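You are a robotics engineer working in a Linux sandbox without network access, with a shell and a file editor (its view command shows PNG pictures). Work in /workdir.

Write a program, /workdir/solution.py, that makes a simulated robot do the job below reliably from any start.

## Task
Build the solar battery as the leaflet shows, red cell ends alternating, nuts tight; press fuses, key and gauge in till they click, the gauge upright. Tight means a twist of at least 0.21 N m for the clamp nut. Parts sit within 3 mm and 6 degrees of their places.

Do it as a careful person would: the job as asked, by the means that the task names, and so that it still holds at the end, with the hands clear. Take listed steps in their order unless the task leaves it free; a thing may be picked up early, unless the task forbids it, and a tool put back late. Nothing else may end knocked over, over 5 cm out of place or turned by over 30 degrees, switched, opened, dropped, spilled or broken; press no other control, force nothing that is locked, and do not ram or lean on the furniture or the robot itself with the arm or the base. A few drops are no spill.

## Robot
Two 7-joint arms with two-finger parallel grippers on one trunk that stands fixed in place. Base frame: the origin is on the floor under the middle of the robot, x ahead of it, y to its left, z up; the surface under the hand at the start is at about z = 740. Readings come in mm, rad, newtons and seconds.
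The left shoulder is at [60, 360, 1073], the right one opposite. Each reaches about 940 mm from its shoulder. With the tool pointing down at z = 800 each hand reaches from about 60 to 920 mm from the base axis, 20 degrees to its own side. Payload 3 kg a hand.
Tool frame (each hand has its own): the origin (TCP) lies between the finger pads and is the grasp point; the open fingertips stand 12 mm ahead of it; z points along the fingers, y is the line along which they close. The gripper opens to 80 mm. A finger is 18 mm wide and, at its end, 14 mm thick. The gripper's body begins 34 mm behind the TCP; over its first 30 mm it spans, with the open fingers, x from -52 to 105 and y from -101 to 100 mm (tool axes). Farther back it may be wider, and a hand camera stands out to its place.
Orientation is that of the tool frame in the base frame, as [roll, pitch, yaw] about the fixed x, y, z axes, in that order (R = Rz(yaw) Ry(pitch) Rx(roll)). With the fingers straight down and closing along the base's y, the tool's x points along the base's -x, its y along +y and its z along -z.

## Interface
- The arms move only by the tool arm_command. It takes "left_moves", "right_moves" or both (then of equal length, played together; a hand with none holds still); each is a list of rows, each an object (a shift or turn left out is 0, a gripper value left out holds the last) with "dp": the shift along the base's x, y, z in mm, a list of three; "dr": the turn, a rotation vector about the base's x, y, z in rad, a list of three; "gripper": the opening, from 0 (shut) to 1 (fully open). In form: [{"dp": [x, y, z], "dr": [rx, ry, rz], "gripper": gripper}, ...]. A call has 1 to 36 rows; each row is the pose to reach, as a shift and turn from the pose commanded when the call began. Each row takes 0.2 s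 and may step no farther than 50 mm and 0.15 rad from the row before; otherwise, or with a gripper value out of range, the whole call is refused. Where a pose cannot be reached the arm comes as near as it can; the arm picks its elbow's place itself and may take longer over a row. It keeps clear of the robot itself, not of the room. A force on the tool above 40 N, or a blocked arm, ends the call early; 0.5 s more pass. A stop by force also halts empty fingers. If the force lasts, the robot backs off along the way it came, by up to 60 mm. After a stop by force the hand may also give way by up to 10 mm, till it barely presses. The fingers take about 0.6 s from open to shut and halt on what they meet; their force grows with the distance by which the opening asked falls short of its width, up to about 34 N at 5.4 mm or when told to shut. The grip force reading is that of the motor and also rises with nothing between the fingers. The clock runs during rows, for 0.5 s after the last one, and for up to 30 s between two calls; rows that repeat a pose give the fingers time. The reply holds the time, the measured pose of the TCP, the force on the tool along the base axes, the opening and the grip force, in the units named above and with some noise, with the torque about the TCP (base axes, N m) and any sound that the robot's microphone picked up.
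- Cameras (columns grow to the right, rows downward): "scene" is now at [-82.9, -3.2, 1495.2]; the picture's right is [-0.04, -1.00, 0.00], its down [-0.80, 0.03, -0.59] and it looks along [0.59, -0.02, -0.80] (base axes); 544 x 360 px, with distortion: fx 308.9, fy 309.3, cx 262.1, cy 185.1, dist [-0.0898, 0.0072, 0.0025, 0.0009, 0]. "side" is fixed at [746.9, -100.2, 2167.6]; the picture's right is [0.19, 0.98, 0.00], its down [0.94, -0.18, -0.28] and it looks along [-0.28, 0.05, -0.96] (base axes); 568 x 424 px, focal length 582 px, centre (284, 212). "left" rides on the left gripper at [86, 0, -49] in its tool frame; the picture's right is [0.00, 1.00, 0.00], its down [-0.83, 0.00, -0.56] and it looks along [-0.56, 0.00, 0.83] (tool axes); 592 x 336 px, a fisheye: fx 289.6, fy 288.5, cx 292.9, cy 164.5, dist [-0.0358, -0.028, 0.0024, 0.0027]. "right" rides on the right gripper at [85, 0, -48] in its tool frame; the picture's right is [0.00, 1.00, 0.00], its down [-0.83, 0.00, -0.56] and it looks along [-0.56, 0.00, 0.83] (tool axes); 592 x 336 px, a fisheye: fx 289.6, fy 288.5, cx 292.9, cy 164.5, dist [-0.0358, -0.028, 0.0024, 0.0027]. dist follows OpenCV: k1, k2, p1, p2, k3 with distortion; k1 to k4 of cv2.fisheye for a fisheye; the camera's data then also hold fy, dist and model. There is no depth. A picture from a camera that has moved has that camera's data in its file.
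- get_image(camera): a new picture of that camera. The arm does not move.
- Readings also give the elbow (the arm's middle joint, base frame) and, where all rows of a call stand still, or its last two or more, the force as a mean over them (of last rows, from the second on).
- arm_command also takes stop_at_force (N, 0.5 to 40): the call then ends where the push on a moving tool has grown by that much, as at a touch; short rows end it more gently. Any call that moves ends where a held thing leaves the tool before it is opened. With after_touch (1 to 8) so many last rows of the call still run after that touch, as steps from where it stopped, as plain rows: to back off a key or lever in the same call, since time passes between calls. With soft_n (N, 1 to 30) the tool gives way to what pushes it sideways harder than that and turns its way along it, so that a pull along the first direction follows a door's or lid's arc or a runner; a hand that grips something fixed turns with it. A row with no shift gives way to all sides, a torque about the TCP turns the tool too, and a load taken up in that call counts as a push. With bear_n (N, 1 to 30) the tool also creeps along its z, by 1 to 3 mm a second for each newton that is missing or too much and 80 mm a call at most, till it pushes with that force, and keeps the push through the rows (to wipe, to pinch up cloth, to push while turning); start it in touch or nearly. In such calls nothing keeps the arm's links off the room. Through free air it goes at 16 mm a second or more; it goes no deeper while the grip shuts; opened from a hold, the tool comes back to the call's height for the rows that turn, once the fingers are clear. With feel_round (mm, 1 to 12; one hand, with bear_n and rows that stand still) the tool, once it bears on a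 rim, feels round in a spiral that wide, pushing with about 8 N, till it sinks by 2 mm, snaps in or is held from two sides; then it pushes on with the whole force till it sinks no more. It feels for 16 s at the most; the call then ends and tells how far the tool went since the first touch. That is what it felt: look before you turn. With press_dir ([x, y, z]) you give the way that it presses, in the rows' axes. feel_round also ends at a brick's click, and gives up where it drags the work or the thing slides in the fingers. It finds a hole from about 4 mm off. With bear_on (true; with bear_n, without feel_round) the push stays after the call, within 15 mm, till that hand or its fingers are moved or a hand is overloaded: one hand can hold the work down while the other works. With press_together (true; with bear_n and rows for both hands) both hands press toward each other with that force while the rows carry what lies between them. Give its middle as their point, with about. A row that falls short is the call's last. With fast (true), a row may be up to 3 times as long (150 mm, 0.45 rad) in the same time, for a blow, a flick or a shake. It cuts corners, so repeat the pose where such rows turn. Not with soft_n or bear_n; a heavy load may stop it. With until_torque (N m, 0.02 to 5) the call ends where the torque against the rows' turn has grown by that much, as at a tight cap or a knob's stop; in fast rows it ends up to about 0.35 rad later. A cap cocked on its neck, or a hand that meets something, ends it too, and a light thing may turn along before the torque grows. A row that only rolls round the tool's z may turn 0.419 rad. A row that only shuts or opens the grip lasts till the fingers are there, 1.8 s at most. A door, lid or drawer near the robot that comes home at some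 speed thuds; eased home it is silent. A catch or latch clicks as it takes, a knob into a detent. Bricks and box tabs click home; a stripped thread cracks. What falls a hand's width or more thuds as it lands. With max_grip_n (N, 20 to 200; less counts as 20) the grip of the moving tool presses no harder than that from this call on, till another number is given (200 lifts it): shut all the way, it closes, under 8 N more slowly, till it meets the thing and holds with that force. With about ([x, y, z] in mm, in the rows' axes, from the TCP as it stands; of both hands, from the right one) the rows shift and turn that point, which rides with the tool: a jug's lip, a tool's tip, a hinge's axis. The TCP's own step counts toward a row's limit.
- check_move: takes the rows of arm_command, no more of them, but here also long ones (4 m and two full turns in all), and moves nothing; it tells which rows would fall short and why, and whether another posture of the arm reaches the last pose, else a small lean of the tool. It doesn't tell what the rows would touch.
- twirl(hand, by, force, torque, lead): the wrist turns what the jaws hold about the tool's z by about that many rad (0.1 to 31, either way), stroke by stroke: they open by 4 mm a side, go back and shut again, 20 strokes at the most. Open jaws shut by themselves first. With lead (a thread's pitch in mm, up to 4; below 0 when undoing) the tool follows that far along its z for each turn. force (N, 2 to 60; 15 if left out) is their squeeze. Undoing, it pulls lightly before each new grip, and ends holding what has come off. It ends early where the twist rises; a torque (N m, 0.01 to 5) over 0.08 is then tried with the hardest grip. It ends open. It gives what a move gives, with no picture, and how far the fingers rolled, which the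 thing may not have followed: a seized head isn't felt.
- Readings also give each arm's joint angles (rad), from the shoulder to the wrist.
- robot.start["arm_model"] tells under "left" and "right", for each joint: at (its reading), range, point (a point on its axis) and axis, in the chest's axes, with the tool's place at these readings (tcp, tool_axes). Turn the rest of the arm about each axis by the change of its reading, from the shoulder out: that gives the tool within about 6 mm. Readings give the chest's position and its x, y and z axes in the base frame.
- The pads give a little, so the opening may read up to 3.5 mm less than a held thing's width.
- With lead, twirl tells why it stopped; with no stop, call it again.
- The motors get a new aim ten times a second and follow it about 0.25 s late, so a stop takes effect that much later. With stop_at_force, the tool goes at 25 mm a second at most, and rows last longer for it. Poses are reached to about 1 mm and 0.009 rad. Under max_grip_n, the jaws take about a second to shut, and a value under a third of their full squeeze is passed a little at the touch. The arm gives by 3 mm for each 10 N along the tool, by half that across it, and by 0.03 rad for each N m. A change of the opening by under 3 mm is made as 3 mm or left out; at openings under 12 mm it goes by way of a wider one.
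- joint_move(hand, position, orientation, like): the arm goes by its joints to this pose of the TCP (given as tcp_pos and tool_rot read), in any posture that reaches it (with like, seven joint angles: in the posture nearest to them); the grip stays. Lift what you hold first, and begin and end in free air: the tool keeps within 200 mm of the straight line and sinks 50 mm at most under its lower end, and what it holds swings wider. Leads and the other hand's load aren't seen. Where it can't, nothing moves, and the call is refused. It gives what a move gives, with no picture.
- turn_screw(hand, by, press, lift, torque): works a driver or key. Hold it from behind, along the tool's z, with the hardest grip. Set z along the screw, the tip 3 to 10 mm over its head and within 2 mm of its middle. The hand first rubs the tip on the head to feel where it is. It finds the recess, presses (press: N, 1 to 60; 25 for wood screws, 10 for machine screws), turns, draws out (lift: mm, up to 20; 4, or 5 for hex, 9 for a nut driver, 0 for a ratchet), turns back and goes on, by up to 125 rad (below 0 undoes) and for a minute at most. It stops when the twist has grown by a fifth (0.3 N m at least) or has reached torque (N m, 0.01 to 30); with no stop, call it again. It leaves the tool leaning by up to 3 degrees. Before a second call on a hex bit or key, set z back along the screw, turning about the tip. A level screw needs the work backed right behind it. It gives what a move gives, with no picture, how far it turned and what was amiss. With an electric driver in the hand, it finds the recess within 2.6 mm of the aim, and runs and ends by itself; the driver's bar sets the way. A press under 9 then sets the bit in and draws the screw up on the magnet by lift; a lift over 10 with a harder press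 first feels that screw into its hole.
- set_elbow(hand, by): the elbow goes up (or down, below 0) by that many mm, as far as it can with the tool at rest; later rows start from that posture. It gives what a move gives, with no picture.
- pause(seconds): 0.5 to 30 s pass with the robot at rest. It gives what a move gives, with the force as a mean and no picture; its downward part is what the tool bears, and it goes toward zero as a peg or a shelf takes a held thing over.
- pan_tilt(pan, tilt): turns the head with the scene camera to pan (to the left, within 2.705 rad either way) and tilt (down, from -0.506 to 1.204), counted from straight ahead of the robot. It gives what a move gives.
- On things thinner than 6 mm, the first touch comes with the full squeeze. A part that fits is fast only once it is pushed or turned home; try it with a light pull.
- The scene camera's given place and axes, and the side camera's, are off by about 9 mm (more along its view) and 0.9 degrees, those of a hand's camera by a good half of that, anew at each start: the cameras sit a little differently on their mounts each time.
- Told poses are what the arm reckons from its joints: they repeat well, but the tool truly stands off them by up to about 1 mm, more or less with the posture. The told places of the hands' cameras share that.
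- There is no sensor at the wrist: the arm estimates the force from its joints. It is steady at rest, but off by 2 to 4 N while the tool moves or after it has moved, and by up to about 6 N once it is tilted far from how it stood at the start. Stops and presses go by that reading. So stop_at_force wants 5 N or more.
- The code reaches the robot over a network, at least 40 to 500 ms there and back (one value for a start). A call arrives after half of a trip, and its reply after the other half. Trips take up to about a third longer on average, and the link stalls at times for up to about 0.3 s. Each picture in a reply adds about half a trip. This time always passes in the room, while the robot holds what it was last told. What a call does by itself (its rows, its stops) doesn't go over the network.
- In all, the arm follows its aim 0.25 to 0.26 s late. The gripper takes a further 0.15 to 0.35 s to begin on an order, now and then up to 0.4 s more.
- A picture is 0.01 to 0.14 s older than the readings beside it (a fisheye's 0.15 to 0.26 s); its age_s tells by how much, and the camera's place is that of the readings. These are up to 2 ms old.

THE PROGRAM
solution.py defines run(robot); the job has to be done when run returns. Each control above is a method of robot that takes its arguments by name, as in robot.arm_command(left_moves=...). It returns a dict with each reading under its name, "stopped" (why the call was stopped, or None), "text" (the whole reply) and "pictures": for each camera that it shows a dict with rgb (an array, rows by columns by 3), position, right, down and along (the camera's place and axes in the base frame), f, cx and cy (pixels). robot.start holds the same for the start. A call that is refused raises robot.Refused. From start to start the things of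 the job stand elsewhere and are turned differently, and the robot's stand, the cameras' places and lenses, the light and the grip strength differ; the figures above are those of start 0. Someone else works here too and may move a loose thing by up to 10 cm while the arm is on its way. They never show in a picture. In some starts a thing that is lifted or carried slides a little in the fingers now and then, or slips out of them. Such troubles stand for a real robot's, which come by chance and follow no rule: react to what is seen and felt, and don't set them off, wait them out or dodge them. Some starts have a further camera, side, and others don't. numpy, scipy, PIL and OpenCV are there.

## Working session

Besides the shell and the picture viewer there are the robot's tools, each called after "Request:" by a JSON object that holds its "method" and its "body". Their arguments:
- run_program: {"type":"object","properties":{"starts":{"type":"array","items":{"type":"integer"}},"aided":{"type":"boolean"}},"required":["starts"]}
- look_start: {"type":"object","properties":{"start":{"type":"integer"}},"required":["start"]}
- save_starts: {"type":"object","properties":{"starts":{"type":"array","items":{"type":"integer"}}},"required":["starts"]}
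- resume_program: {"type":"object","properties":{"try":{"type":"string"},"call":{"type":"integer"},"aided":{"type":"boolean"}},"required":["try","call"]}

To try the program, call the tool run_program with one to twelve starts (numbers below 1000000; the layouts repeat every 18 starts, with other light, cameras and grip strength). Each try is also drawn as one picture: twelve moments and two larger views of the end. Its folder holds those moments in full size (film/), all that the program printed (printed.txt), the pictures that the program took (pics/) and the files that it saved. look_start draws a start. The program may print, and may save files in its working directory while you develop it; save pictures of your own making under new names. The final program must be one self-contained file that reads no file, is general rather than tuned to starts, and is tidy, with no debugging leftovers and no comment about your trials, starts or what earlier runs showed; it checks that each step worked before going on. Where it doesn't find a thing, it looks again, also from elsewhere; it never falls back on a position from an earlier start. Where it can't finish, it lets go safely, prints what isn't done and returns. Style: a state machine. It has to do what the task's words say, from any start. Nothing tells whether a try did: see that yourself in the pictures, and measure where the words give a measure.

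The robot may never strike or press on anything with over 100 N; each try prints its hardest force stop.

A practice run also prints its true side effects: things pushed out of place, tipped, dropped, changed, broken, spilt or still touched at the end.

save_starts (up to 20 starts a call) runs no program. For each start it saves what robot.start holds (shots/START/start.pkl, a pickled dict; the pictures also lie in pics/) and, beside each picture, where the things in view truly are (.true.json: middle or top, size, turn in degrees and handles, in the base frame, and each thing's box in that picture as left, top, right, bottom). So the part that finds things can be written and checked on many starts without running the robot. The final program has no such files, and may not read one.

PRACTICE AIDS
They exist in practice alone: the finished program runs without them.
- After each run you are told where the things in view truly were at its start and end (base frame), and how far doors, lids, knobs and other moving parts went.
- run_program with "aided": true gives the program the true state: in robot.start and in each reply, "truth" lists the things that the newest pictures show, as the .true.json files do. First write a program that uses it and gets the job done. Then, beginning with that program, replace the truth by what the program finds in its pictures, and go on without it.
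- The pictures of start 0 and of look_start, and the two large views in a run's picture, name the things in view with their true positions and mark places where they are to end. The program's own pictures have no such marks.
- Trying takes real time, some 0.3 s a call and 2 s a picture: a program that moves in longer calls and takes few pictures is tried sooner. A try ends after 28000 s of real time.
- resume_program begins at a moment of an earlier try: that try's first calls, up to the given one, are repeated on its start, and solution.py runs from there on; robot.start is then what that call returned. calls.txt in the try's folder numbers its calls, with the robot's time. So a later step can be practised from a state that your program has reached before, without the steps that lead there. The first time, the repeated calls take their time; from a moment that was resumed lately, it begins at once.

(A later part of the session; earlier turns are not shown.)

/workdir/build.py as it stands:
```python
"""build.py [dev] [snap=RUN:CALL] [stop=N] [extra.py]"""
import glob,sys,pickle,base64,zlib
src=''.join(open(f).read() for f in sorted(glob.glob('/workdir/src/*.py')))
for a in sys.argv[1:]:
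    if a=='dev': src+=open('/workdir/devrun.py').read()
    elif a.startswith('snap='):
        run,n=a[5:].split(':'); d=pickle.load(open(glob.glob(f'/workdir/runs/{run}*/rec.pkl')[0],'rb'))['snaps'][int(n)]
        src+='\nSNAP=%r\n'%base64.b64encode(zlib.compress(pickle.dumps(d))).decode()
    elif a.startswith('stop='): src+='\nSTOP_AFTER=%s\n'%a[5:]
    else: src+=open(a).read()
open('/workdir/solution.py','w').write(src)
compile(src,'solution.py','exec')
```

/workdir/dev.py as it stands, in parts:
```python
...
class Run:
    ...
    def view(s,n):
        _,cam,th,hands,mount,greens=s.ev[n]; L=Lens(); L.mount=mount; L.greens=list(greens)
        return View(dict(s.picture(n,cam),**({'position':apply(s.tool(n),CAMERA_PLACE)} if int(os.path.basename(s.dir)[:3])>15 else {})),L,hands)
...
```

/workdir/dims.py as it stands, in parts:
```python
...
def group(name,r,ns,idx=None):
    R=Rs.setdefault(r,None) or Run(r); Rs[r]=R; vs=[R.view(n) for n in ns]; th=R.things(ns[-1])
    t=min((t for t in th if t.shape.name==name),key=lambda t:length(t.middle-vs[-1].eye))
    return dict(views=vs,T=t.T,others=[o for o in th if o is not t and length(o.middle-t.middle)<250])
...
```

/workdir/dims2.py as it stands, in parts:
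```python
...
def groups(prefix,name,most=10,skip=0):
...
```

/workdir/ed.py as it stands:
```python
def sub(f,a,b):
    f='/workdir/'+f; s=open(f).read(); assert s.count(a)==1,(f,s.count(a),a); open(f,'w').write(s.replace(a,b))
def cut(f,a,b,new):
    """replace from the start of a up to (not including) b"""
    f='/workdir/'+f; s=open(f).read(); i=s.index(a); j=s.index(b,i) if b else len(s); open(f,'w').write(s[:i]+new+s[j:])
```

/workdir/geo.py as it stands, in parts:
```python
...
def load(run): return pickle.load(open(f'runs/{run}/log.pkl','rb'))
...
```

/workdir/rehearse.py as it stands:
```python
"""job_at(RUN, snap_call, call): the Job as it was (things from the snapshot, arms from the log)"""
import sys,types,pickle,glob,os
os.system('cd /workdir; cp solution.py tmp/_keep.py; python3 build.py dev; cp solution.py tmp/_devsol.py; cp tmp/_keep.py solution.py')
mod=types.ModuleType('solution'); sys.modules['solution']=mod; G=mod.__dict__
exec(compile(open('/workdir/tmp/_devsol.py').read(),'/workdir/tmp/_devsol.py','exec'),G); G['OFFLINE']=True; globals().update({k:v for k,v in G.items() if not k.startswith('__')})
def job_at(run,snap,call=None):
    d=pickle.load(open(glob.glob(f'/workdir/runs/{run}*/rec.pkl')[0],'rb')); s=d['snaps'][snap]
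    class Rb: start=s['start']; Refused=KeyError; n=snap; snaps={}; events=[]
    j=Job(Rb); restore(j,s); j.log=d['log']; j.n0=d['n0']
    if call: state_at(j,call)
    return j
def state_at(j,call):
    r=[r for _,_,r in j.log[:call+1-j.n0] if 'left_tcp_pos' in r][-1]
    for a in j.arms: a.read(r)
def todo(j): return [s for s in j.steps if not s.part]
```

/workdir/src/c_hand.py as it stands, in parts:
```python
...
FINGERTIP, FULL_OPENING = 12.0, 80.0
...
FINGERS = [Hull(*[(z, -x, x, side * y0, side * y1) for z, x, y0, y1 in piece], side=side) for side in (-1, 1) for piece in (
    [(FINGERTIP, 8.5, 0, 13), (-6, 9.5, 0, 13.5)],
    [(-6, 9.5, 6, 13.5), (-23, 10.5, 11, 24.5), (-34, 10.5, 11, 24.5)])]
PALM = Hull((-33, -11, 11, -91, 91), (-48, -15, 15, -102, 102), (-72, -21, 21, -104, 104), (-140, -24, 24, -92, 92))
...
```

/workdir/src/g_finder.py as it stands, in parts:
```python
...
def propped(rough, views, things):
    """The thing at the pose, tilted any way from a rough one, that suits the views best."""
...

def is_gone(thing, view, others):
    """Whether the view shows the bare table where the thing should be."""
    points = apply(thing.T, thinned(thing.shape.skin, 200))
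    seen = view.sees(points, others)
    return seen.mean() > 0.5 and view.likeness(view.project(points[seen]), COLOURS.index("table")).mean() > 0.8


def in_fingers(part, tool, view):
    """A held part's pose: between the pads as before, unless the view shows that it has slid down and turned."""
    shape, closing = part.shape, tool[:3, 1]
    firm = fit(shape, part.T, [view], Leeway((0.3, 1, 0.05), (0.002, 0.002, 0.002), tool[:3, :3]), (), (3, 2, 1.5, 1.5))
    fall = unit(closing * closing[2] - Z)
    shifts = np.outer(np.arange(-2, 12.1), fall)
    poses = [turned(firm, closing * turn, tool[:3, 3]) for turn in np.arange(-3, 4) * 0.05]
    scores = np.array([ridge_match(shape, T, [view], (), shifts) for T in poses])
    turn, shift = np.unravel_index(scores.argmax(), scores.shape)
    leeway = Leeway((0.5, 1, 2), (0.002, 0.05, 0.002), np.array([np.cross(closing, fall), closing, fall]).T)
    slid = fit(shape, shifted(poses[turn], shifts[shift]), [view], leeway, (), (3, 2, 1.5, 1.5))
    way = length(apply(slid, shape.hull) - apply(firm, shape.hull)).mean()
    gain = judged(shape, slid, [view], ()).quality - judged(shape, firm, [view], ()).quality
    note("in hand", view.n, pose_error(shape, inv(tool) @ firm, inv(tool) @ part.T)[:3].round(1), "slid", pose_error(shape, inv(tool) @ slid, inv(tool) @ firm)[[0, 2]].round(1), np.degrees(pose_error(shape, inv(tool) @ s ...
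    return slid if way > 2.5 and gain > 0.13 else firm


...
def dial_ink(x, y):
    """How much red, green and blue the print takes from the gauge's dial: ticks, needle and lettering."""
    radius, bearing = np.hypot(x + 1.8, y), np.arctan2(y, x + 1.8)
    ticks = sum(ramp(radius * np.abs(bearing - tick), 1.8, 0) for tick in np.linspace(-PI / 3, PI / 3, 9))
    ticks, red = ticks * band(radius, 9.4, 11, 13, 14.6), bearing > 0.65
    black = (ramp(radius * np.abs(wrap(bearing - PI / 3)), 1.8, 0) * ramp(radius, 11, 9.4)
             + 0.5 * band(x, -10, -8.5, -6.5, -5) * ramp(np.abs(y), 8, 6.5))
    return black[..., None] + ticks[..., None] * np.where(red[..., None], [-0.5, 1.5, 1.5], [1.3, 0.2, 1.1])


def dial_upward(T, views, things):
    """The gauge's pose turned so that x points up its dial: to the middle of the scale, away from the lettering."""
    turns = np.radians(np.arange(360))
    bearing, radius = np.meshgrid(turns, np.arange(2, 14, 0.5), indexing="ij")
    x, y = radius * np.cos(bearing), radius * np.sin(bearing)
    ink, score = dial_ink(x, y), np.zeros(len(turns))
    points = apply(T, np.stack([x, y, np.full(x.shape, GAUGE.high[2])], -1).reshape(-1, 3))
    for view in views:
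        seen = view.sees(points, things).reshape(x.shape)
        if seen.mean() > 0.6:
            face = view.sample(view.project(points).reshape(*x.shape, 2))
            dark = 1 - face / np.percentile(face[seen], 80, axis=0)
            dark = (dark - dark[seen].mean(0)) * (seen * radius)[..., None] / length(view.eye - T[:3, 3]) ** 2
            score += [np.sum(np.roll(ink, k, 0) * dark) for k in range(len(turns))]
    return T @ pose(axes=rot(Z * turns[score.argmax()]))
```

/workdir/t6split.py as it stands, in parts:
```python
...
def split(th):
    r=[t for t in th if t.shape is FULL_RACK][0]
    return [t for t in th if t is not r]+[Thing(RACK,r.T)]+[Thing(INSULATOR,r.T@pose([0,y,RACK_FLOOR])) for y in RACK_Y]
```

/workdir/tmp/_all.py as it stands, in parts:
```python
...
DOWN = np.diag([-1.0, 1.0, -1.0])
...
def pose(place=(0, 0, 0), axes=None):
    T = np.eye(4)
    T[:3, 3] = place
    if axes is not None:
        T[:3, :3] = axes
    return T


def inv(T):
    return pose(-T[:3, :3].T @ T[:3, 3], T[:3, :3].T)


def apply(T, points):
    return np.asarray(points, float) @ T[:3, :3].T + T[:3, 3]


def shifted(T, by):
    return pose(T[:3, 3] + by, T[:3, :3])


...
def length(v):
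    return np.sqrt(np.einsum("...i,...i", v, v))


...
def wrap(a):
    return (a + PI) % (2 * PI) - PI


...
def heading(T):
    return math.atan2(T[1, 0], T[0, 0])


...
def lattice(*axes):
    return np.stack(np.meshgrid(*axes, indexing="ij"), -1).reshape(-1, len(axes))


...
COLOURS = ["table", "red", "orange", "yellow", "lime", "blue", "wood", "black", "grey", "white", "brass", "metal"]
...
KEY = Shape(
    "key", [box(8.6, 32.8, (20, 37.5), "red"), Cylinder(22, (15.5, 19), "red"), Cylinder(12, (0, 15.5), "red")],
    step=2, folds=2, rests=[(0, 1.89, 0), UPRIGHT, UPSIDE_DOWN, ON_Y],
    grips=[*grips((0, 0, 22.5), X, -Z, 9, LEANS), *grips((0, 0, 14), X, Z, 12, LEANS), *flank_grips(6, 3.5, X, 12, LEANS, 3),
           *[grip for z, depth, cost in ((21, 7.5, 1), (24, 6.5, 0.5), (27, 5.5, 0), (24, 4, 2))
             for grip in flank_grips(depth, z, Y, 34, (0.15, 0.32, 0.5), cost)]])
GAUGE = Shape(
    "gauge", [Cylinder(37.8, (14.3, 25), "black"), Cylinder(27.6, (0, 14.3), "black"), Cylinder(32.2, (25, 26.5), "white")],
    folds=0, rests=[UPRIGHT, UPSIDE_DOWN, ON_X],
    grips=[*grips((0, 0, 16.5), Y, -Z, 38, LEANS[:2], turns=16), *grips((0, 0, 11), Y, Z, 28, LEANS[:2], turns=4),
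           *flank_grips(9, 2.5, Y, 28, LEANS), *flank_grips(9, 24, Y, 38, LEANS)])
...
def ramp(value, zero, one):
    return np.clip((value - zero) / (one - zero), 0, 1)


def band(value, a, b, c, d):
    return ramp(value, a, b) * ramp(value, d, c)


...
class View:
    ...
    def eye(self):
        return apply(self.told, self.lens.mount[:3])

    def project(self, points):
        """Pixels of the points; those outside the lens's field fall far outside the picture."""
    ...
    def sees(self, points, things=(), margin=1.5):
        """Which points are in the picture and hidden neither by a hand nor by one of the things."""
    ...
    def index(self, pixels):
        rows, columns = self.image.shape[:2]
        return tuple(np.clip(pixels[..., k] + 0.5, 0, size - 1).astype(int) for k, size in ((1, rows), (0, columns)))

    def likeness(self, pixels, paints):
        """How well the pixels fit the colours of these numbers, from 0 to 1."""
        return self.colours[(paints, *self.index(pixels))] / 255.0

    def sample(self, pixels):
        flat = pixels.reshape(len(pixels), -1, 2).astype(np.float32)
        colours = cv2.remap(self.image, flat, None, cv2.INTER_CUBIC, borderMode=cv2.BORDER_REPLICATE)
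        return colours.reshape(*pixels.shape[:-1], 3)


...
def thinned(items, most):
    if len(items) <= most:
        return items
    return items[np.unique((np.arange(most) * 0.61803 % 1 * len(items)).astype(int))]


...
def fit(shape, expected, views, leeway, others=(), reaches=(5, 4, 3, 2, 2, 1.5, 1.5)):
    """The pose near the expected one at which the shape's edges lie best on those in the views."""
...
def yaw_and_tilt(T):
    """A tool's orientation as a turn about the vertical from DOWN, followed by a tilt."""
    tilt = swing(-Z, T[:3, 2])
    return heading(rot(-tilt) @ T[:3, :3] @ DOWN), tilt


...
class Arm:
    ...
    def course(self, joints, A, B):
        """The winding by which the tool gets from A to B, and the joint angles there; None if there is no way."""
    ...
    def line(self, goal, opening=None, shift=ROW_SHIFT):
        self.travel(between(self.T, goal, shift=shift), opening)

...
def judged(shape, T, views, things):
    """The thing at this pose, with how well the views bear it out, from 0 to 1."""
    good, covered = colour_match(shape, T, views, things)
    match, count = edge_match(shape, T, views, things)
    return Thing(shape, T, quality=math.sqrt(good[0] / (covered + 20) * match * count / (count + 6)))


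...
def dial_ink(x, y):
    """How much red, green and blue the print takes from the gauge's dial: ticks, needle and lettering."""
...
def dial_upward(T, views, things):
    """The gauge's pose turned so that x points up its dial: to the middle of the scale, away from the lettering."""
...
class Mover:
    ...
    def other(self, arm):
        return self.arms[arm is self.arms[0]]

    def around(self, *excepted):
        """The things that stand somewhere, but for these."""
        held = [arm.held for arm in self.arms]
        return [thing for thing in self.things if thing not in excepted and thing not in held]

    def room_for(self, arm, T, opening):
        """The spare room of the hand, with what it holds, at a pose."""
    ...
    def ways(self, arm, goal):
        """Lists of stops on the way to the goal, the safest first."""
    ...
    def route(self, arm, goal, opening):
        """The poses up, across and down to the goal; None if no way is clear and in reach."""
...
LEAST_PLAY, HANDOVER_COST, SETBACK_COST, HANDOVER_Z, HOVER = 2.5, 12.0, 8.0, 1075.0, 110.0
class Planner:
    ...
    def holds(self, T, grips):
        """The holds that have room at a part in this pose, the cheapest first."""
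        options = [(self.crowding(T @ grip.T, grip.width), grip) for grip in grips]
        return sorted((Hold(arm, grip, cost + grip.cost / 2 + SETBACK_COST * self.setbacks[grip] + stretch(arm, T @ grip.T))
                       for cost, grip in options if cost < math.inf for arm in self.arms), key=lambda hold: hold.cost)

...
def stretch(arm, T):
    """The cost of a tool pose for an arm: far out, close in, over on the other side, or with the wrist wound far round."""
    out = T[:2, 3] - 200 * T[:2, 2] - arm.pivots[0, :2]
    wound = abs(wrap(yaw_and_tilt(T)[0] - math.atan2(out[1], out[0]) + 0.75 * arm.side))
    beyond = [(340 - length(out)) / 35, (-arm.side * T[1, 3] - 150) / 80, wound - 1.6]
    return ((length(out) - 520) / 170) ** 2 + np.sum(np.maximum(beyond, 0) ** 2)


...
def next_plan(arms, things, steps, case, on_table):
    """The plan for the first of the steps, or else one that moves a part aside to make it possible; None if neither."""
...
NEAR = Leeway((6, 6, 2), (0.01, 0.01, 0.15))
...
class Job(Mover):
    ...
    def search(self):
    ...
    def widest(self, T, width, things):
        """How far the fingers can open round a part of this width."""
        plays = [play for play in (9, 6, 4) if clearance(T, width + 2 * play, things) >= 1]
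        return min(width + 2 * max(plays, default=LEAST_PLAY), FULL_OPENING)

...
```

View /workdir/tmp/a.png

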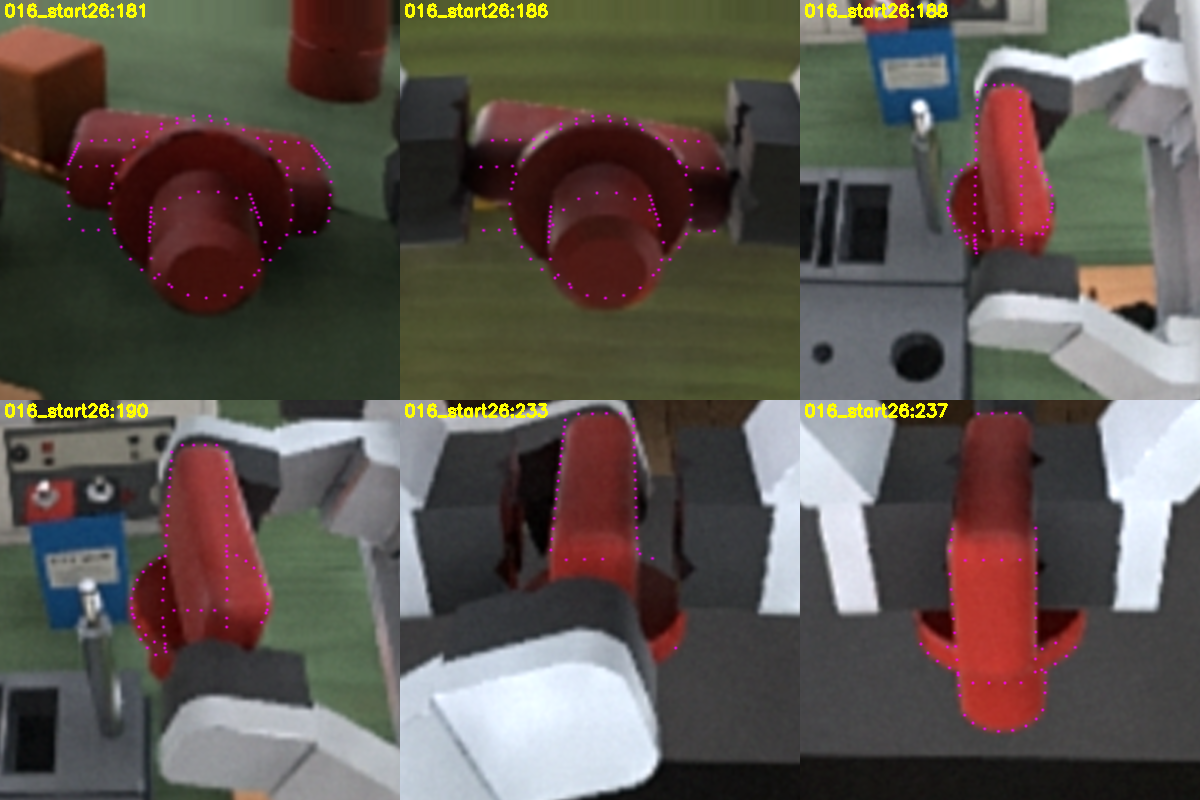

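```bash
cd /workdir && grep -v '^\.\.\.\.' runs/016_start35/printed.txt | cut -c1-170 > tmp/p.txt; grep -n -E "^@|^[a-z ]+: |FOUND|MISS" tmp/p.txt | cut -c1-150 | sed -n 4,24p; awk '/^@.*gauge/{c++} c==1' tmp/p.txt | head -20
```

```text
64:@162 key at [ 362. -204.  750.] left w34 p[-8.  0. 23.] z[0.95 0.   0.31] > w9 p[ 0.  0. 34.] z[ 0.  0. -1.] to [440. -46. 756.] yaw 1.6 cpu 33
84:@205 gauge at [ 687. -421.  753.] right w38 p[ 0.  0. 28.] z[ 0.  0. -1.] to [ 440. -100.  758.] yaw 2.4 cpu 35
98:gauge: it does not sit in its place
99:    FOUND gauge [ 441. -100.  770.] up [-0.02 -0.03  1.  ] 0.89
100:@237 gauge at [ 441. -100.  770.] left w38 p[-0. -0. 30.] z[ 0.11  0.11 -0.99] to [ 440. -100.  758.] yaw -2.4 cpu 38
102:gauge: the black terminal is not where it was
103:    FOUND gauge [443. -97. 768.] up [-0.01 -0.01  1.  ] 0.78
104:    FOUND black terminal [ 409. -364.  760.] up [0.   0.01 1.  ] 0.73
105:@250 red terminal at [ 281. -158.  761.] left w12 p[ 0.  0. 35.] z[ 0.  0. -1.] to [ 320. -200.  740.] yaw -0.5 cpu 53
112:@271 red terminal at [ 320. -200.  761.] left w12 p[ 0.  0. 35.] z[ 0.  0. -1.] to [ 320. -200.  740.] yaw -0.5 cpu 67
119:    FOUND red terminal [ 318. -199.  760.] up [-0.  0.  1.] 0.67
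120:@299 red terminal at [ 318. -199.  760.] left w12 p[ 0.  0. 35.] z[ 0.  0. -1.] to [ 320. -200.  740.] yaw -0.5 cpu 83
127:@318 red terminal at [ 320. -200.  761.] left w12 p[ 0.  0. 35.] z[ 0.  0. -1.] to [ 320. -200.  740.] yaw -0.5 cpu 99
134:@337 red terminal at [ 320. -201.  761.] left w12 p[ 0.  0. 35.] z[ 0.  0. -1.] to [ 320. -200.  740.] yaw -0.5 cpu 114
141:@356 red terminal at [ 320. -200.  761.] left w12 p[ 0.  0. 35.] z[ 0.  0. -1.] to [ 320. -200.  740.] yaw -0.5 cpu 128
148:@375 red terminal at [ 322. -201.  760.] left w12 p[ 0.  0. 35.] z[ 0.  0. -1.] to [ 320. -200.  740.] yaw -0.5 cpu 141
155:@394 red terminal at [ 320. -200.  761.] left w12 p[ 0.  0. 35.] z[ 0.  0. -1.] to [ 320. -200.  740.] yaw -0.5 cpu 156
162:@413 red terminal at [ 320. -200.  761.] left w12 p[ 0.  0. 35.] z[ 0.  0. -1.] to [ 320. -200.  740.] yaw -0.5 cpu 169
169:@432 red terminal at [ 321. -201.  760.] left w12 p[ 0.  0. 35.] z[ 0.  0. -1.] to [ 320. -200.  740.] yaw -0.5 cpu 183
176:@451 red terminal at [ 319. -200.  761.] left w12 p[ 0.  0. 35.] z[ 0.  0. -1.] to [ 320. -200.  740.] yaw -0.5 cpu 196
183:    FOUND red terminal [ 319. -200.  760.] up [ 0.01 -0.01  1.  ] 0.65
@205 gauge at [ 687. -421.  753.] right w38 p[ 0.  0. 28.] z[ 0.  0. -1.] to [ 440. -100.  758.] yaw 2.4 cpu 35
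    sight 207 [ 1.2 -0.6 -2.2] [0.  0.1 0. ] 0.81 
    sight 209 [0.  0.2 0.3] [-0.1 -0.1  5. ] 0.72 
    sight 212 [-0.2  0.2  0.6] [ 0.2  0.4 10.9] 0.56 
    in hand 214 [ 0.  -0.1 -0. ] slid [-0.9 -0.7] -2.8 1.2 0.5 0.08 
    in hand 217 [ 0.1 -0.   0. ] slid [-0.1 -1.1] 0.3 1.21 0.47 0.17 
    case [-0.41  0.39 -0.15] 0.78 495
    in hand 219 [-0.   0.1 -0. ] slid [-0.  -1.2] 0.8 1.22 0.49 0.16 
    case [-0.32  0.56 -0.12] 0.71 891
    sunk [-0.25  0.5   0.08] [0.6 5.1 0.5]
      [222] arm_command: heard: snap
    pressed [-0.25  0.8  -1.52] [-0.9  4.5  5.3]
    case [-0.37  0.33  0.04] 0.67 723
    check [-0.19  0.53 -0.38] [ 0.6 -2.  -7. ] 0.69
gauge: it does not sit in its place
    FOUND gauge [ 441. -100.  770.] up [-0.02 -0.03  1.  ] 0.89
```

```bash
cd /workdir && export OMP_NUM_THREADS=1; cat > t15.py <<'E'
from dims2 import *
G=groups('016','gauge',12); acc=[]; 
for g in G:
    T=fit(GAUGE,g['T'],g['views'],NEAR,g['others'],(6,5,4,3,2,2,1.5))
    each=[dial_upward(T,[v],g['others']) for v in g['views']]; al=dial_upward(T,g['views'],g['others'])
    T1=fit(GAUGE,g['T'],g['views'][:1],NEAR,g['others'],(6,5,4,3,2,2,1.5))
    print(g['id'],'z',round(T[2,3]-740,1),round(T1[2,3]-740,1),np.degrees([wrap(heading(e)-heading(al)) for e in each]).round(1),'was',np.degrees(wrap(heading(g['T'])-heading(al))).round(1),round(judged(GAUGE,T,g['views'][-2:],g['others']).quality,2))
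    u=np.arange(-17,17.01,0.1); P=apply(al,lattice(-u,-u,[26.5]))
    acc.append([g['views'][k].sample(g['views'][k].project(P).reshape(len(u),len(u),2)) for k in range(3)])
a=np.mean(acc,0); ims=[]
for k in range(3):
    im=np.clip(a[k],0,255).astype(np.uint8).copy(); cv2.line(im,(170,0),(170,340),(255,0,255),1); cv2.line(im,(0,170),(340,170),(255,0,255),1); ims.append(im)
x,y,_=lattice(-u,-u,[0]).T; ims.append(np.clip(220*(1-0.5*dial_ink(x,y)),0,255).reshape(341,341,3).astype(np.uint8))
cv2.imwrite('tmp/a.png',np.hstack(ims)[...,::-1])
E
python3 t15.py
```

```text
('21', [206, 208, 211]) z -0.8 0.2 [-2. -2.  1.] was -1.7 0.6
('22', [246, 248, 251]) z 0.2 0.6 [2. 0. 0.] was 3.0 0.8
('23', [210, 212, 215]) z 0.0 0.3 [0. 0. 0.] was 4.9 0.83
('26', [256, 258, 261]) z -0.5 -0.5 [-2. -1.  1.] was 0.5 0.77
('29', [261, 263, 266]) z 0.0 0.3 [0. 0. 0.] was -1.0 0.67
('31', [219, 221, 224]) z -0.2 0.3 [0. 1. 0.] was -0.2 0.79
('32', [259, 261, 264]) z 0.1 -0.1 [ 0. -1.  0.] was -5.9 0.83
('33', [204, 206, 209]) z -0.6 -1.1 [2. 1. 0.] was -4.2 0.7
('34', [232, 234, 237]) z 0.3 -0.0 [ 1. -1.  0.] was 4.0 0.79
('35', [207, 209, 212]) z 0.1 -0.5 [ 1. -1.  0.] was 7.1 0.75
('36', [253, 255, 258]) z 0.2 0.4 [0. 0. 0.] was 0.1 0.82
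```

View /workdir/tmp/a.png

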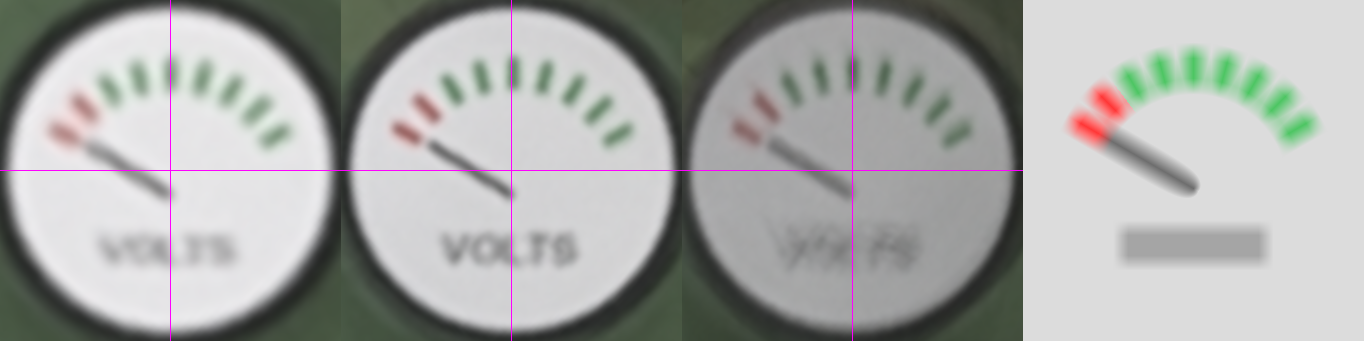

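```bash
cd /workdir && export OMP_NUM_THREADS=1; cat > t16.py <<'E'
from rehearse import *
for run,snap in (('016_start21',479),('016_start36',81)):
    j=job_at(run,snap); j.step=todo(j)[0]; p=next_plan(j.arms,j.things,todo(j),j.case,j.on_table); h=p.holds[0]; arm=h.arm
    k=snap+1
    while j.log[k][0]!='get_image': k+=1
    print(run,[ (n,j.log[n][0],[a for a in j.log[n][1] if 'moves' in a]) for n in range(snap+1,k)])
    goal=shifted(p.part.T@h.grip.T,Z*HOVER); op=j.widest(p.part.T@h.grip.T,h.grip.width,j.around(p.part))
    print(p.part.shape.name,arm.name,goal[:3,3],yaw_and_tilt(goal),'stretch',stretch(arm,goal),'room',j.room_for(arm,goal,op),'course',arm.course(*arm.ready,goal),arm.joints,arm.T[:3,3])
    arm.joints,arm.T=arm.ready; o=j.other(arm); o.T=pose([420,o.side*500,1080],DOWN)
    for stops in j.ways(arm,goal):
        joints,at=arm.joints,arm.T; r=[]
        for s in stops:
            c=arm.course(joints,at,s); r.append(c is not None)
            if c is None: break
            joints,at=c[1],s
        print(r,end=' ')
    print(j.route(arm,goal,op) is not None)
E
python3 t16.py; python3 stats.py 016
```

```text
016_start21 [(480, 'arm_command', ['left_moves']), (481, 'arm_command', ['left_moves']), (482, 'arm_command', ['right_moves'])]
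pressure plate left [355.74 195.41 863.45] (1.6259892102374927, array([ 0.,  0., -0.])) stretch 2.788765871080527 room 20.0 course (0, array([-0.26, -0.22,  0.88,  2.9 ,  0.44,  0.41,  1.83])) [ 0.31  0.27  0.29  2.01 -0.09  0.88  0.64] [554.7  32.4 965.4]
[True, True, True] [True, True, False] [True, True, True, True] [True, True, True] [True, True, False] [True, True, True, True] [True, True, True] [True, True, False] [True, True, True, True] [True, True] [True, True] [True, True, True] [True, True, True] [True, True] True
016_start36 [(82, 'arm_command', ['left_moves']), (83, 'arm_command', ['right_moves']), (84, 'arm_command', ['left_moves'])]
blue fuse right [ 385.63 -253.05  864.64] (1.1419842208320599, array([ 0.14, -0.06,  0.  ])) stretch 1.5703671090326394 room 20.0 course None [ 0.01 -0.54 -0.32  2.55 -0.19  1.12 -0.19] [ 420.4 -490.9 1079.5]
[True, True, False] [True, True, False] [True, True, True, False] [True, True, False] [True, True, False] [True, True, True, False] [True, True, False] [True, True, False] [True, True, True, False] [True, False] [True, False] [True, True, False] [True, True, False] [True, False] False
fuse      34 mean z -0.6 max [1.47 1.7  2.3  1.6  3.1  1.3 ] q min 0.63 med 0.83 felt 16/34
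key       11 mean z -0.3 max [0.37 1.34 1.05 1.4  1.6  1.1 ] q min 0.59 med 0.65 felt 5/11
gauge     11 mean z -0.6 max [1.48 0.97 1.13 1.7  2.   7.  ] q min 0.68 med 0.69 felt 6/16
plate     27 mean z 0.2 max [1.01 1.48 0.92 1.2  1.1  0.7 ] q min 0.76 med 0.82 felt 3/27
cell      36 mean z -0.2 max [0.81 2.46 0.92 1.7  0.8  0.9 ] q min 0.61 med 0.74 felt 4/36
link      27 mean z 0.9 max [0.79 1.04 1.63 1.2  0.8  0.9 ] q min 0.71 med 0.79 felt 1/27
terminal  18 mean z 0.5 max [1.21 0.73 1.49 1.5  2.1  0.  ] q min 0.64 med 0.73 felt 0/18
plateP    9 mean z 0.4 max [0.76 1.1  1.23 0.2  3.8  0.5 ] q min 0.86 med 0.92 felt 2/9
nut       18 mean z -0.1 max [0.85 1.13 1.56 1.4  2.1  0.  ] q min 0.57 med 0.69 felt 4/18
dial [] case max [1.9  1.85 1.73] match pct [0.   0.   0.56 0.7 ] count [  0.    0.  184.4 426. ]
```

```bash
cd /workdir && cat > felt.py <<'E'
import sys,glob,re
for f in sorted(glob.glob(f'runs/{sys.argv[1]}*/printed.txt')):
    out=[]
    for l in open(f):
        if l.startswith('@'): name=re.match(r'@\d+ (.*?) at',l).group(1); g=re.findall(r'w(\d+) p',l)[-1]; yaw=re.search(r'yaw (\S+)',l).group(1); hand=('right' in l)^('>' in l)
        elif l.startswith('    sunk'): s=[float(x) for x in re.findall(r'-?\d+\.?\d*',l)]
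        elif l.startswith('    felt'):
            t=[float(x) for x in re.findall(r'-?\d+\.?\d*',l)]
            if len(sys.argv)<3 or re.search(sys.argv[2],name): out.append(f"{name[:3]}{name[-3:]} w{g}{'R' if hand else 'L'} y{yaw} ({s[0]:.1f},{s[1]:.1f},{s[2]:.0f})>({t[0]:.1f},{t[1]:.1f},{t[2]:.0f})")
    print(f.split('/')[1][9:],' | '.join(out))
E
python3 felt.py 016
```

```text
20 reduse w9R y1.6 (1.1,0.0,11)>(0.2,-1.4,4)
21 reduse w9L y-1.6 (-0.4,-0.1,10)>(-1.4,-1.2,3) | keykey w9L y-1.6 (0.6,-0.8,13)>(0.1,-1.8,-1) | insate w8L y3.1 (1.1,-0.4,31)>(-1.4,-0.6,-1) | insate w58L y-1.6 (-0.6,0.3,33)>(0.7,0.1,1)
22 celell w52L y1.6 (0.9,0.1,31)>(0.3,1.4,-1) | nutnut w30L y-0.5 (-0.2,-0.4,13)>(-1.0,0.2,7)
23 bluuse w9L y-1.6 (0.1,-0.2,13)>(0.6,1.8,5) | gauuge w38L y-1.2 (0.4,-0.7,17)>(0.8,4.2,16) | gauuge w38L y-1.2 (0.4,-0.2,12)>(3.3,4.0,12) | gauuge w38L y-0.8 (0.8,0.3,12)>(4.2,-3.1,12) | gauuge w38R y2.0 (0.2,0.7,13)>(5.0,-2.0,13) | gauuge w38L y0.8 (0.4,0.0,13)>(-0.3,5.3,13)
26 reduse w9L y-1.6 (0.1,-0.5,10)>(0.7,-1.6,2) | bluuse w29L y-3.1 (0.9,0.0,12)>(-0.8,-0.1,5) | yeluse w9L y-1.6 (0.2,-0.6,9)>(0.2,0.6,4) | gauuge w38L y0.8 (0.2,0.3,10)>(1.6,0.4,-2) | linink w15R y1.6 (0.7,-0.0,8)>(-0.6,1.8,-1) | nutnut w30L y-0.5 (0.2,-0.4,13)>(0.1,0.4,8)
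29 bluuse w29L y3.1 (-0.5,0.1,8)>(-0.0,0.2,5) | yeluse w29L y3.1 (-0.3,-0.4,8)>(-0.5,0.8,4) | keykey w9R y1.6 (0.3,-0.2,16)>(0.1,-0.3,2) | celell w52R y1.6 (0.5,-0.3,31)>(0.8,3.3,-1) | preate w54R y1.6 (0.3,0.3,28)>(0.7,2.3,1) | nutnut w30R y2.1 (-0.2,1.1,12)>(-0.8,1.6,7)
31 
32 reduse w9L y-1.6 (-0.1,-0.1,12)>(-1.6,-0.9,5) | preate w54R y1.6 (0.1,0.1,28)>(-2.6,0.1,1)
33 bluuse w9R y1.6 (-0.3,-1.1,13)>(-0.2,-1.6,6) | keykey w9L y-1.6 (0.5,-0.1,14)>(-0.3,-1.4,-1) | celell w52R y1.6 (0.2,0.6,30)>(-0.8,0.5,-0)
34 reduse w29R y0.0 (1.0,0.4,9)>(2.3,1.0,3) | bluuse w9L y-1.6 (0.1,-0.8,9)>(0.4,-1.5,3) | yeluse w9R y1.6 (0.1,-0.1,9)>(-0.3,-1.4,4) | keykey w9R y1.6 (0.5,0.5,13)>(0.1,0.5,-0) | insate w8L y0.0 (0.4,-0.0,33)>(-3.7,-1.4,1)
35 reduse w9L y-1.6 (0.3,0.3,10)>(1.4,-0.1,4) | bluuse w9L y-1.6 (0.4,-0.3,11)>(-0.1,1.7,4) | yeluse w9R y1.6 (-0.2,0.1,10)>(0.8,0.3,3) | keykey w9R y1.6 (0.3,0.2,18)>(0.1,-1.6,3)
36 celell w52R y1.6 (0.3,-0.0,31)>(0.6,2.2,-1) | nutnut w30R y-0.0 (-0.3,0.5,15)>(-1.1,0.8,9)
```

```bash
cd /workdir && cat x_torque.py; grep -v '^\.\.\.\.' runs/014_start0/printed.txt | cut -c1-150 | tail -42; python3 - <<'E'
import pickle
d=pickle.load(open('/workdir/runs/016_start32/rec.pkl','rb'))
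for n in (646,648,650): print([l for l in d['log'][n][2]['text'].split('\n') if not l.startswith(('left','chest','head','right_elbow','right_tcp','right_tool'))])
E
```

```text
def run(robot):
    def yaw():
        r=robot.get_image(camera='right'); return [ {k:v for k,v in t.items() if k in('yaw','centre')} if 1 else t for t in r['truth'] if 'nut' in t['name'] and t['centre'][2]>800]
    def show(tag,r): print(tag, r['right_tool_rot'][2], r['right_torque'][2], r['right_grip_width'], '|'.join(l for l in r['text'].split('\n') if l and not l.startswith(('time_s','left_','right_','chest','head pan','left joints','right joints','taken')))[:200])
    for d in (0.1,0.1,-0.1,-0.1):
        r=robot.arm_command(right_moves=[{'dr':[0,0,d]}]*4); show('free',r)
    r=robot.arm_command(right_moves=[{'gripper':0}]*4); show('shut',r); print([t for t in robot.get_image(camera='right')['truth'] if 'nut' in t['name']])
    for k in range(14):
        r=robot.arm_command(right_moves=[{'dr':[0,0,-0.07]}]*4); print(r['right_tool_rot'][2], r['right_torque'][2], yaw())
    r=robot.arm_command(right_moves=[{'gripper':0.55}]*4); show('open',r); print(yaw())
free -3.032 -0.17 44.6 
free -2.936 -0.02 44.6 
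free -3.037 0.0 44.6 
free -3.131 -0.01 44.6 
shut -3.131 -0.03 28.6 
[{'name': 'clamp nut', 'centre': [520.0, 110.0, 896.0], 'size': [30.0, 30.0, 17.0], 'yaw': 135.0, 'tilt': 0, 'foot_top_z': [887.0, 904.0]}, {'name': '
3.082 0.1 [{'centre': [520.0, 110.0, 896.0], 'yaw': 131.0}]
3.011 0.01 [{'centre': [520.0, 110.0, 896.0], 'yaw': 127.0}]
2.943 0.11 [{'centre': [520.0, 110.0, 896.0], 'yaw': 123.0}]
2.875 0.15 [{'centre': [520.0, 110.0, 896.0], 'yaw': 119.0}]
2.803 0.27 [{'centre': [520.0, 110.0, 896.0], 'yaw': 115.0}]
2.733 0.29 [{'centre': [520.0, 110.0, 896.0], 'yaw': 111.0}]
2.668 0.19 [{'centre': [520.0, 110.0, 896.0], 'yaw': 108.0}]
2.597 0.18 [{'centre': [520.0, 110.0, 896.0], 'yaw': 104.0}]
2.531 0.49 [{'centre': [520.0, 110.0, 896.0], 'yaw': 101.0}]
2.463 0.47 [{'centre': [520.0, 110.0, 896.0], 'yaw': 98.0}]
2.391 0.41 [{'centre': [520.0, 110.0, 896.0], 'yaw': 95.0}]
2.321 0.26 [{'centre': [520.0, 110.0, 896.0], 'yaw': 95.0}]
2.248 -0.05 [{'centre': [520.0, 110.0, 896.0], 'yaw': 94.0}]
2.18 0.08 [{'centre': [520.0, 110.0, 896.0], 'yaw': 94.0}]
open 2.168 -0.03 44.4 
[{'centre': [520.0, 110.0, 896.0], 'yaw': 94.0}]
['time_s: 1631.2', 'right_contact_force: [0.3, 0.0, 1.8]', 'right_mean force: [0.14, 0.1, 1.77]', 'right_torque: [-0.01, -0.03, 0.07]', 'right_grip_width: 45.4', 'right_grip_force: 0.1', 'right_joint angles: [0.78, 0.545, -0.25, 1.756, 0.176, 0.876, 2.072]', 'fingers rolled: 16.232', 'strokes: 6']
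['time_s: 1700.7', 'right_contact_force: [-0.8, 1.1, 0.0]', 'right_mean force: [-0.88, 1.24, -0.01]', 'right_torque: [-0.18, -0.24, 0.04]', 'right_grip_width: 45.4', 'right_grip_force: 0.1', 'right_joint angles: [0.531, 0.517, 0.033, 1.782, -0.026, 0.84, 0.707]', 'fingers rolled: 11.502', 'strokes: 7']
['time_s: 1763.9', 'right_contact_force: [-1.0, 0.7, 2.4]', 'right_mean force: [-1.05, 0.92, 2.32]', 'right_torque: [-0.23, -0.24, 0.18]', 'right_grip_width: 45.9', 'right_grip_force: 0.1', 'right_joint angles: [0.518, 0.518, 0.047, 1.777, -0.033, 0.85, -0.616]', 'fingers rolled: 5.934', 'strokes: 7', 'stopped: the twist at the wrist rose to the torque asked for']
```

```bash
cd /workdir && export OMP_NUM_THREADS=1; python3 - <<'E'
from ed import *
sub('src/c_hand.py','[(FINGERTIP, 8.5, 0, 13), (-6, 9.5, 0, 13.5)],\n    [(-6, 9.5, 6, 13.5),','[(FINGERTIP, 9, 0, 14), (-6, 9.5, 0, 14)],\n    [(-6, 9.5, 6, 14),')
f='src/g_finder.py'
sub(f,'np.hypot(x + 1.8, y), np.arctan2(y, x + 1.8)','np.hypot(x + 2.4, y), np.arctan2(y, x + 2.4)')
sub(f,'band(radius, 9.4, 11, 13, 14.6)','band(radius, 9.6, 11.2, 12.8, 14.4)')
sub(f,'band(x, -10, -8.5, -6.5, -5) * ramp(np.abs(y), 8, 6.5)','band(x, -10.3, -8.8, -7, -5.5) * ramp(np.abs(y), 7.6, 6.1)')
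sub(f,'''            dark = (dark - dark[seen].mean(0)) * (seen * radius)[..., None] / length(view.eye - T[:3, 3]) ** 2
''','''            eye = apply(inv(T), view.eye) - GAUGE.high * Z
            dark = (dark - dark[seen].mean(0)) * (seen * radius)[..., None] * eye[2] ** 2 / length(eye) ** 3
''')
cut(f,'def is_gone(','def in_fingers(','''def is_gone(thing, view, others):
    """Whether the view shows the bare table where the thing should be."""
    points, paints = apply(thing.T, thinned(thing.shape.skin, 200)), thinned(thing.shape.paint, 200)
    seen, pixels = view.sees(points, others), view.project(points)
    bare = view.likeness(pixels, COLOURS.index("table")) - view.likeness(pixels, paints)
    return seen.mean() > 0.5 and bare[seen].mean() > 0.7


''')
E
python3 t15.py | cut -c1-70; cat > t17.py <<'E'
from dims2 import *
for g in groups('016','key',12):
    out=[]
    for k in (1,2,3):
        vs=g['views'][:k]; T=fit(KEY,g['T'],vs,NEAR,g['others'],(6,5,4,3,2,2,1.5)); a=judged(KEY,T,vs[-2:],g['others']); t0=time.time(); b=propped(a,vs[-2:],g['others'])
        out.append(f"{a.quality:.2f}>{b.quality+0.07:.2f} up{b.T[2,:3].round(2)} d{length(b.middle-a.middle):.1f}")
    print(g['id'][0],' | '.join(out),round(time.time()-t0,1))
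E
python3 t17.py; grep -h "^    case" runs/016_start{21,22,26,29,31,32,33,34,35,36}/printed.txt runs/015*/printed.txt | awk '{m=$(NF-1);c=$NF; if(c>120&&m<0.5) print m,c}' | sort -n | head -12 | tr '\n' ';'
```

```text
('21', [206, 208, 211]) z -0.8 0.2 [  1.   0. -10.] was 1.3 0.6
('22', [246, 248, 251]) z 0.2 0.6 [ 1. -1.  0.] was 3.0 0.8
('23', [210, 212, 215]) z 0.0 0.3 [0. 0. 0.] was 4.9 0.83
('26', [256, 258, 261]) z -0.5 -0.5 [-1.  0.  1.] was 2.5 0.77
('29', [261, 263, 266]) z 0.0 0.3 [0. 1. 0.] was 0.0 0.67
('31', [219, 221, 224]) z -0.2 0.3 [0. 0. 0.] was -0.2 0.79
('32', [259, 261, 264]) z 0.1 -0.1 [1. 0. 0.] was -4.9 0.83
('33', [204, 206, 209]) z -0.6 -1.1 [ 1.  0. -1.] was -4.2 0.7
('34', [232, 234, 237]) z 0.3 -0.0 [ 0. -1.  0.] was 4.0 0.79
('35', [207, 209, 212]) z 0.1 -0.5 [ 0. -1. -1.] was 7.1 0.75
('36', [253, 255, 258]) z 0.2 0.4 [0. 0. 0.] was 1.1 0.82
21 0.79>-1.05 up[-0.98 -0.21  0.07] d37.4 | 0.74>0.66 up[-0.96  0.01 -0.27] d0.8 | 0.68>0.70 up[-0.94 -0.04 -0.33] d0.5 0.1
22 0.79>-1.12 up[-0.96  0.22 -0.17] d42.1 | 0.75>0.77 up[-0.95  0.12 -0.29] d1.8 | 0.65>0.46 up[-0.96  0.05 -0.29] d8.2 0.2
23 0.80>0.33 up[-0.94  0.01 -0.34] d8.0 | 0.73>0.77 up[-0.94  0.   -0.33] d1.4 | 0.63>0.72 up[-0.95 -0.03 -0.31] d2.1 0.2
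26 0.70>-1.24 up[-0.92  0.31  0.23] d46.3 | 0.67>-0.75 up[-0.74  0.36  0.57] d27.6 | 0.62>-0.82 up[-0.93  0.26  0.25] d37.5 0.2
29 0.79>-1.01 up[-0.97 -0.22  0.09] d37.6 | 0.80>0.80 up[-0.94 -0.01 -0.33] d0.0 | 0.75>-0.03 up[-0.96 -0.21 -0.21] d17.2 0.2
31 0.83>0.01 up[-0.69 -0.09 -0.72] d8.9 | 0.81>0.03 up[-0.95  0.03 -0.32] d15.7 | 0.75>0.07 up[-0.93 -0.02 -0.36] d13.8 0.2
32 0.82>-0.50 up[-0.99 -0.1  -0.03] d26.0 | 0.78>0.79 up[-0.95  0.05 -0.32] d0.1 | 0.71>0.44 up[-0.95  0.03 -0.3 ] d7.6 0.2
33 0.72>-0.34 up[-1.    0.05 -0.07] d23.4 | 0.72>0.58 up[-0.93 -0.08 -0.35] d1.5 | 0.70>0.72 up[-0.95  0.01 -0.32] d0.5 0.2
34 0.82>-1.04 up[-0.97  0.21  0.09] d37.6 | 0.80>-0.88 up[-0.95  0.26  0.18] d30.6 | 0.73>0.20 up[-0.95 -0.05 -0.31] d10.2 0.2
35 0.74>-1.66 up[-0.97 -0.16  0.2 ] d47.1 | 0.72>0.69 up[-0.94 -0.02 -0.34] d0.9 | 0.64>-0.46 up[-0.94 -0.02 -0.35] d29.2 0.2
36 0.69>-1.55 up[-0.97 -0.19  0.14] d47.7 | 0.68>0.40 up[-0.93 -0.05 -0.35] d5.4 | 0.67>0.69 up[-0.95  0.02 -0.32] d0.8 0.2
(np.float64(0.28708686090245356), 187);(np.float64(0.34612328905515277), 137);(np.float64(0.35419842506533), 626);(np.float64(0.42138662522395637), 951);(np.float64(0.46050173089902807), 524);(np.float64(0.4718013724428057), 827);(np.float64(0.47439283131768367), 319);(np.float64(0.4815814133447556), 473);(np.float64(0.4980664553390307), 705);(np.float64(0.5048975251212278), 381);(np.float64(0.5052422246220627), 404);(np.float64(0.5090287255188588), 346);
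```

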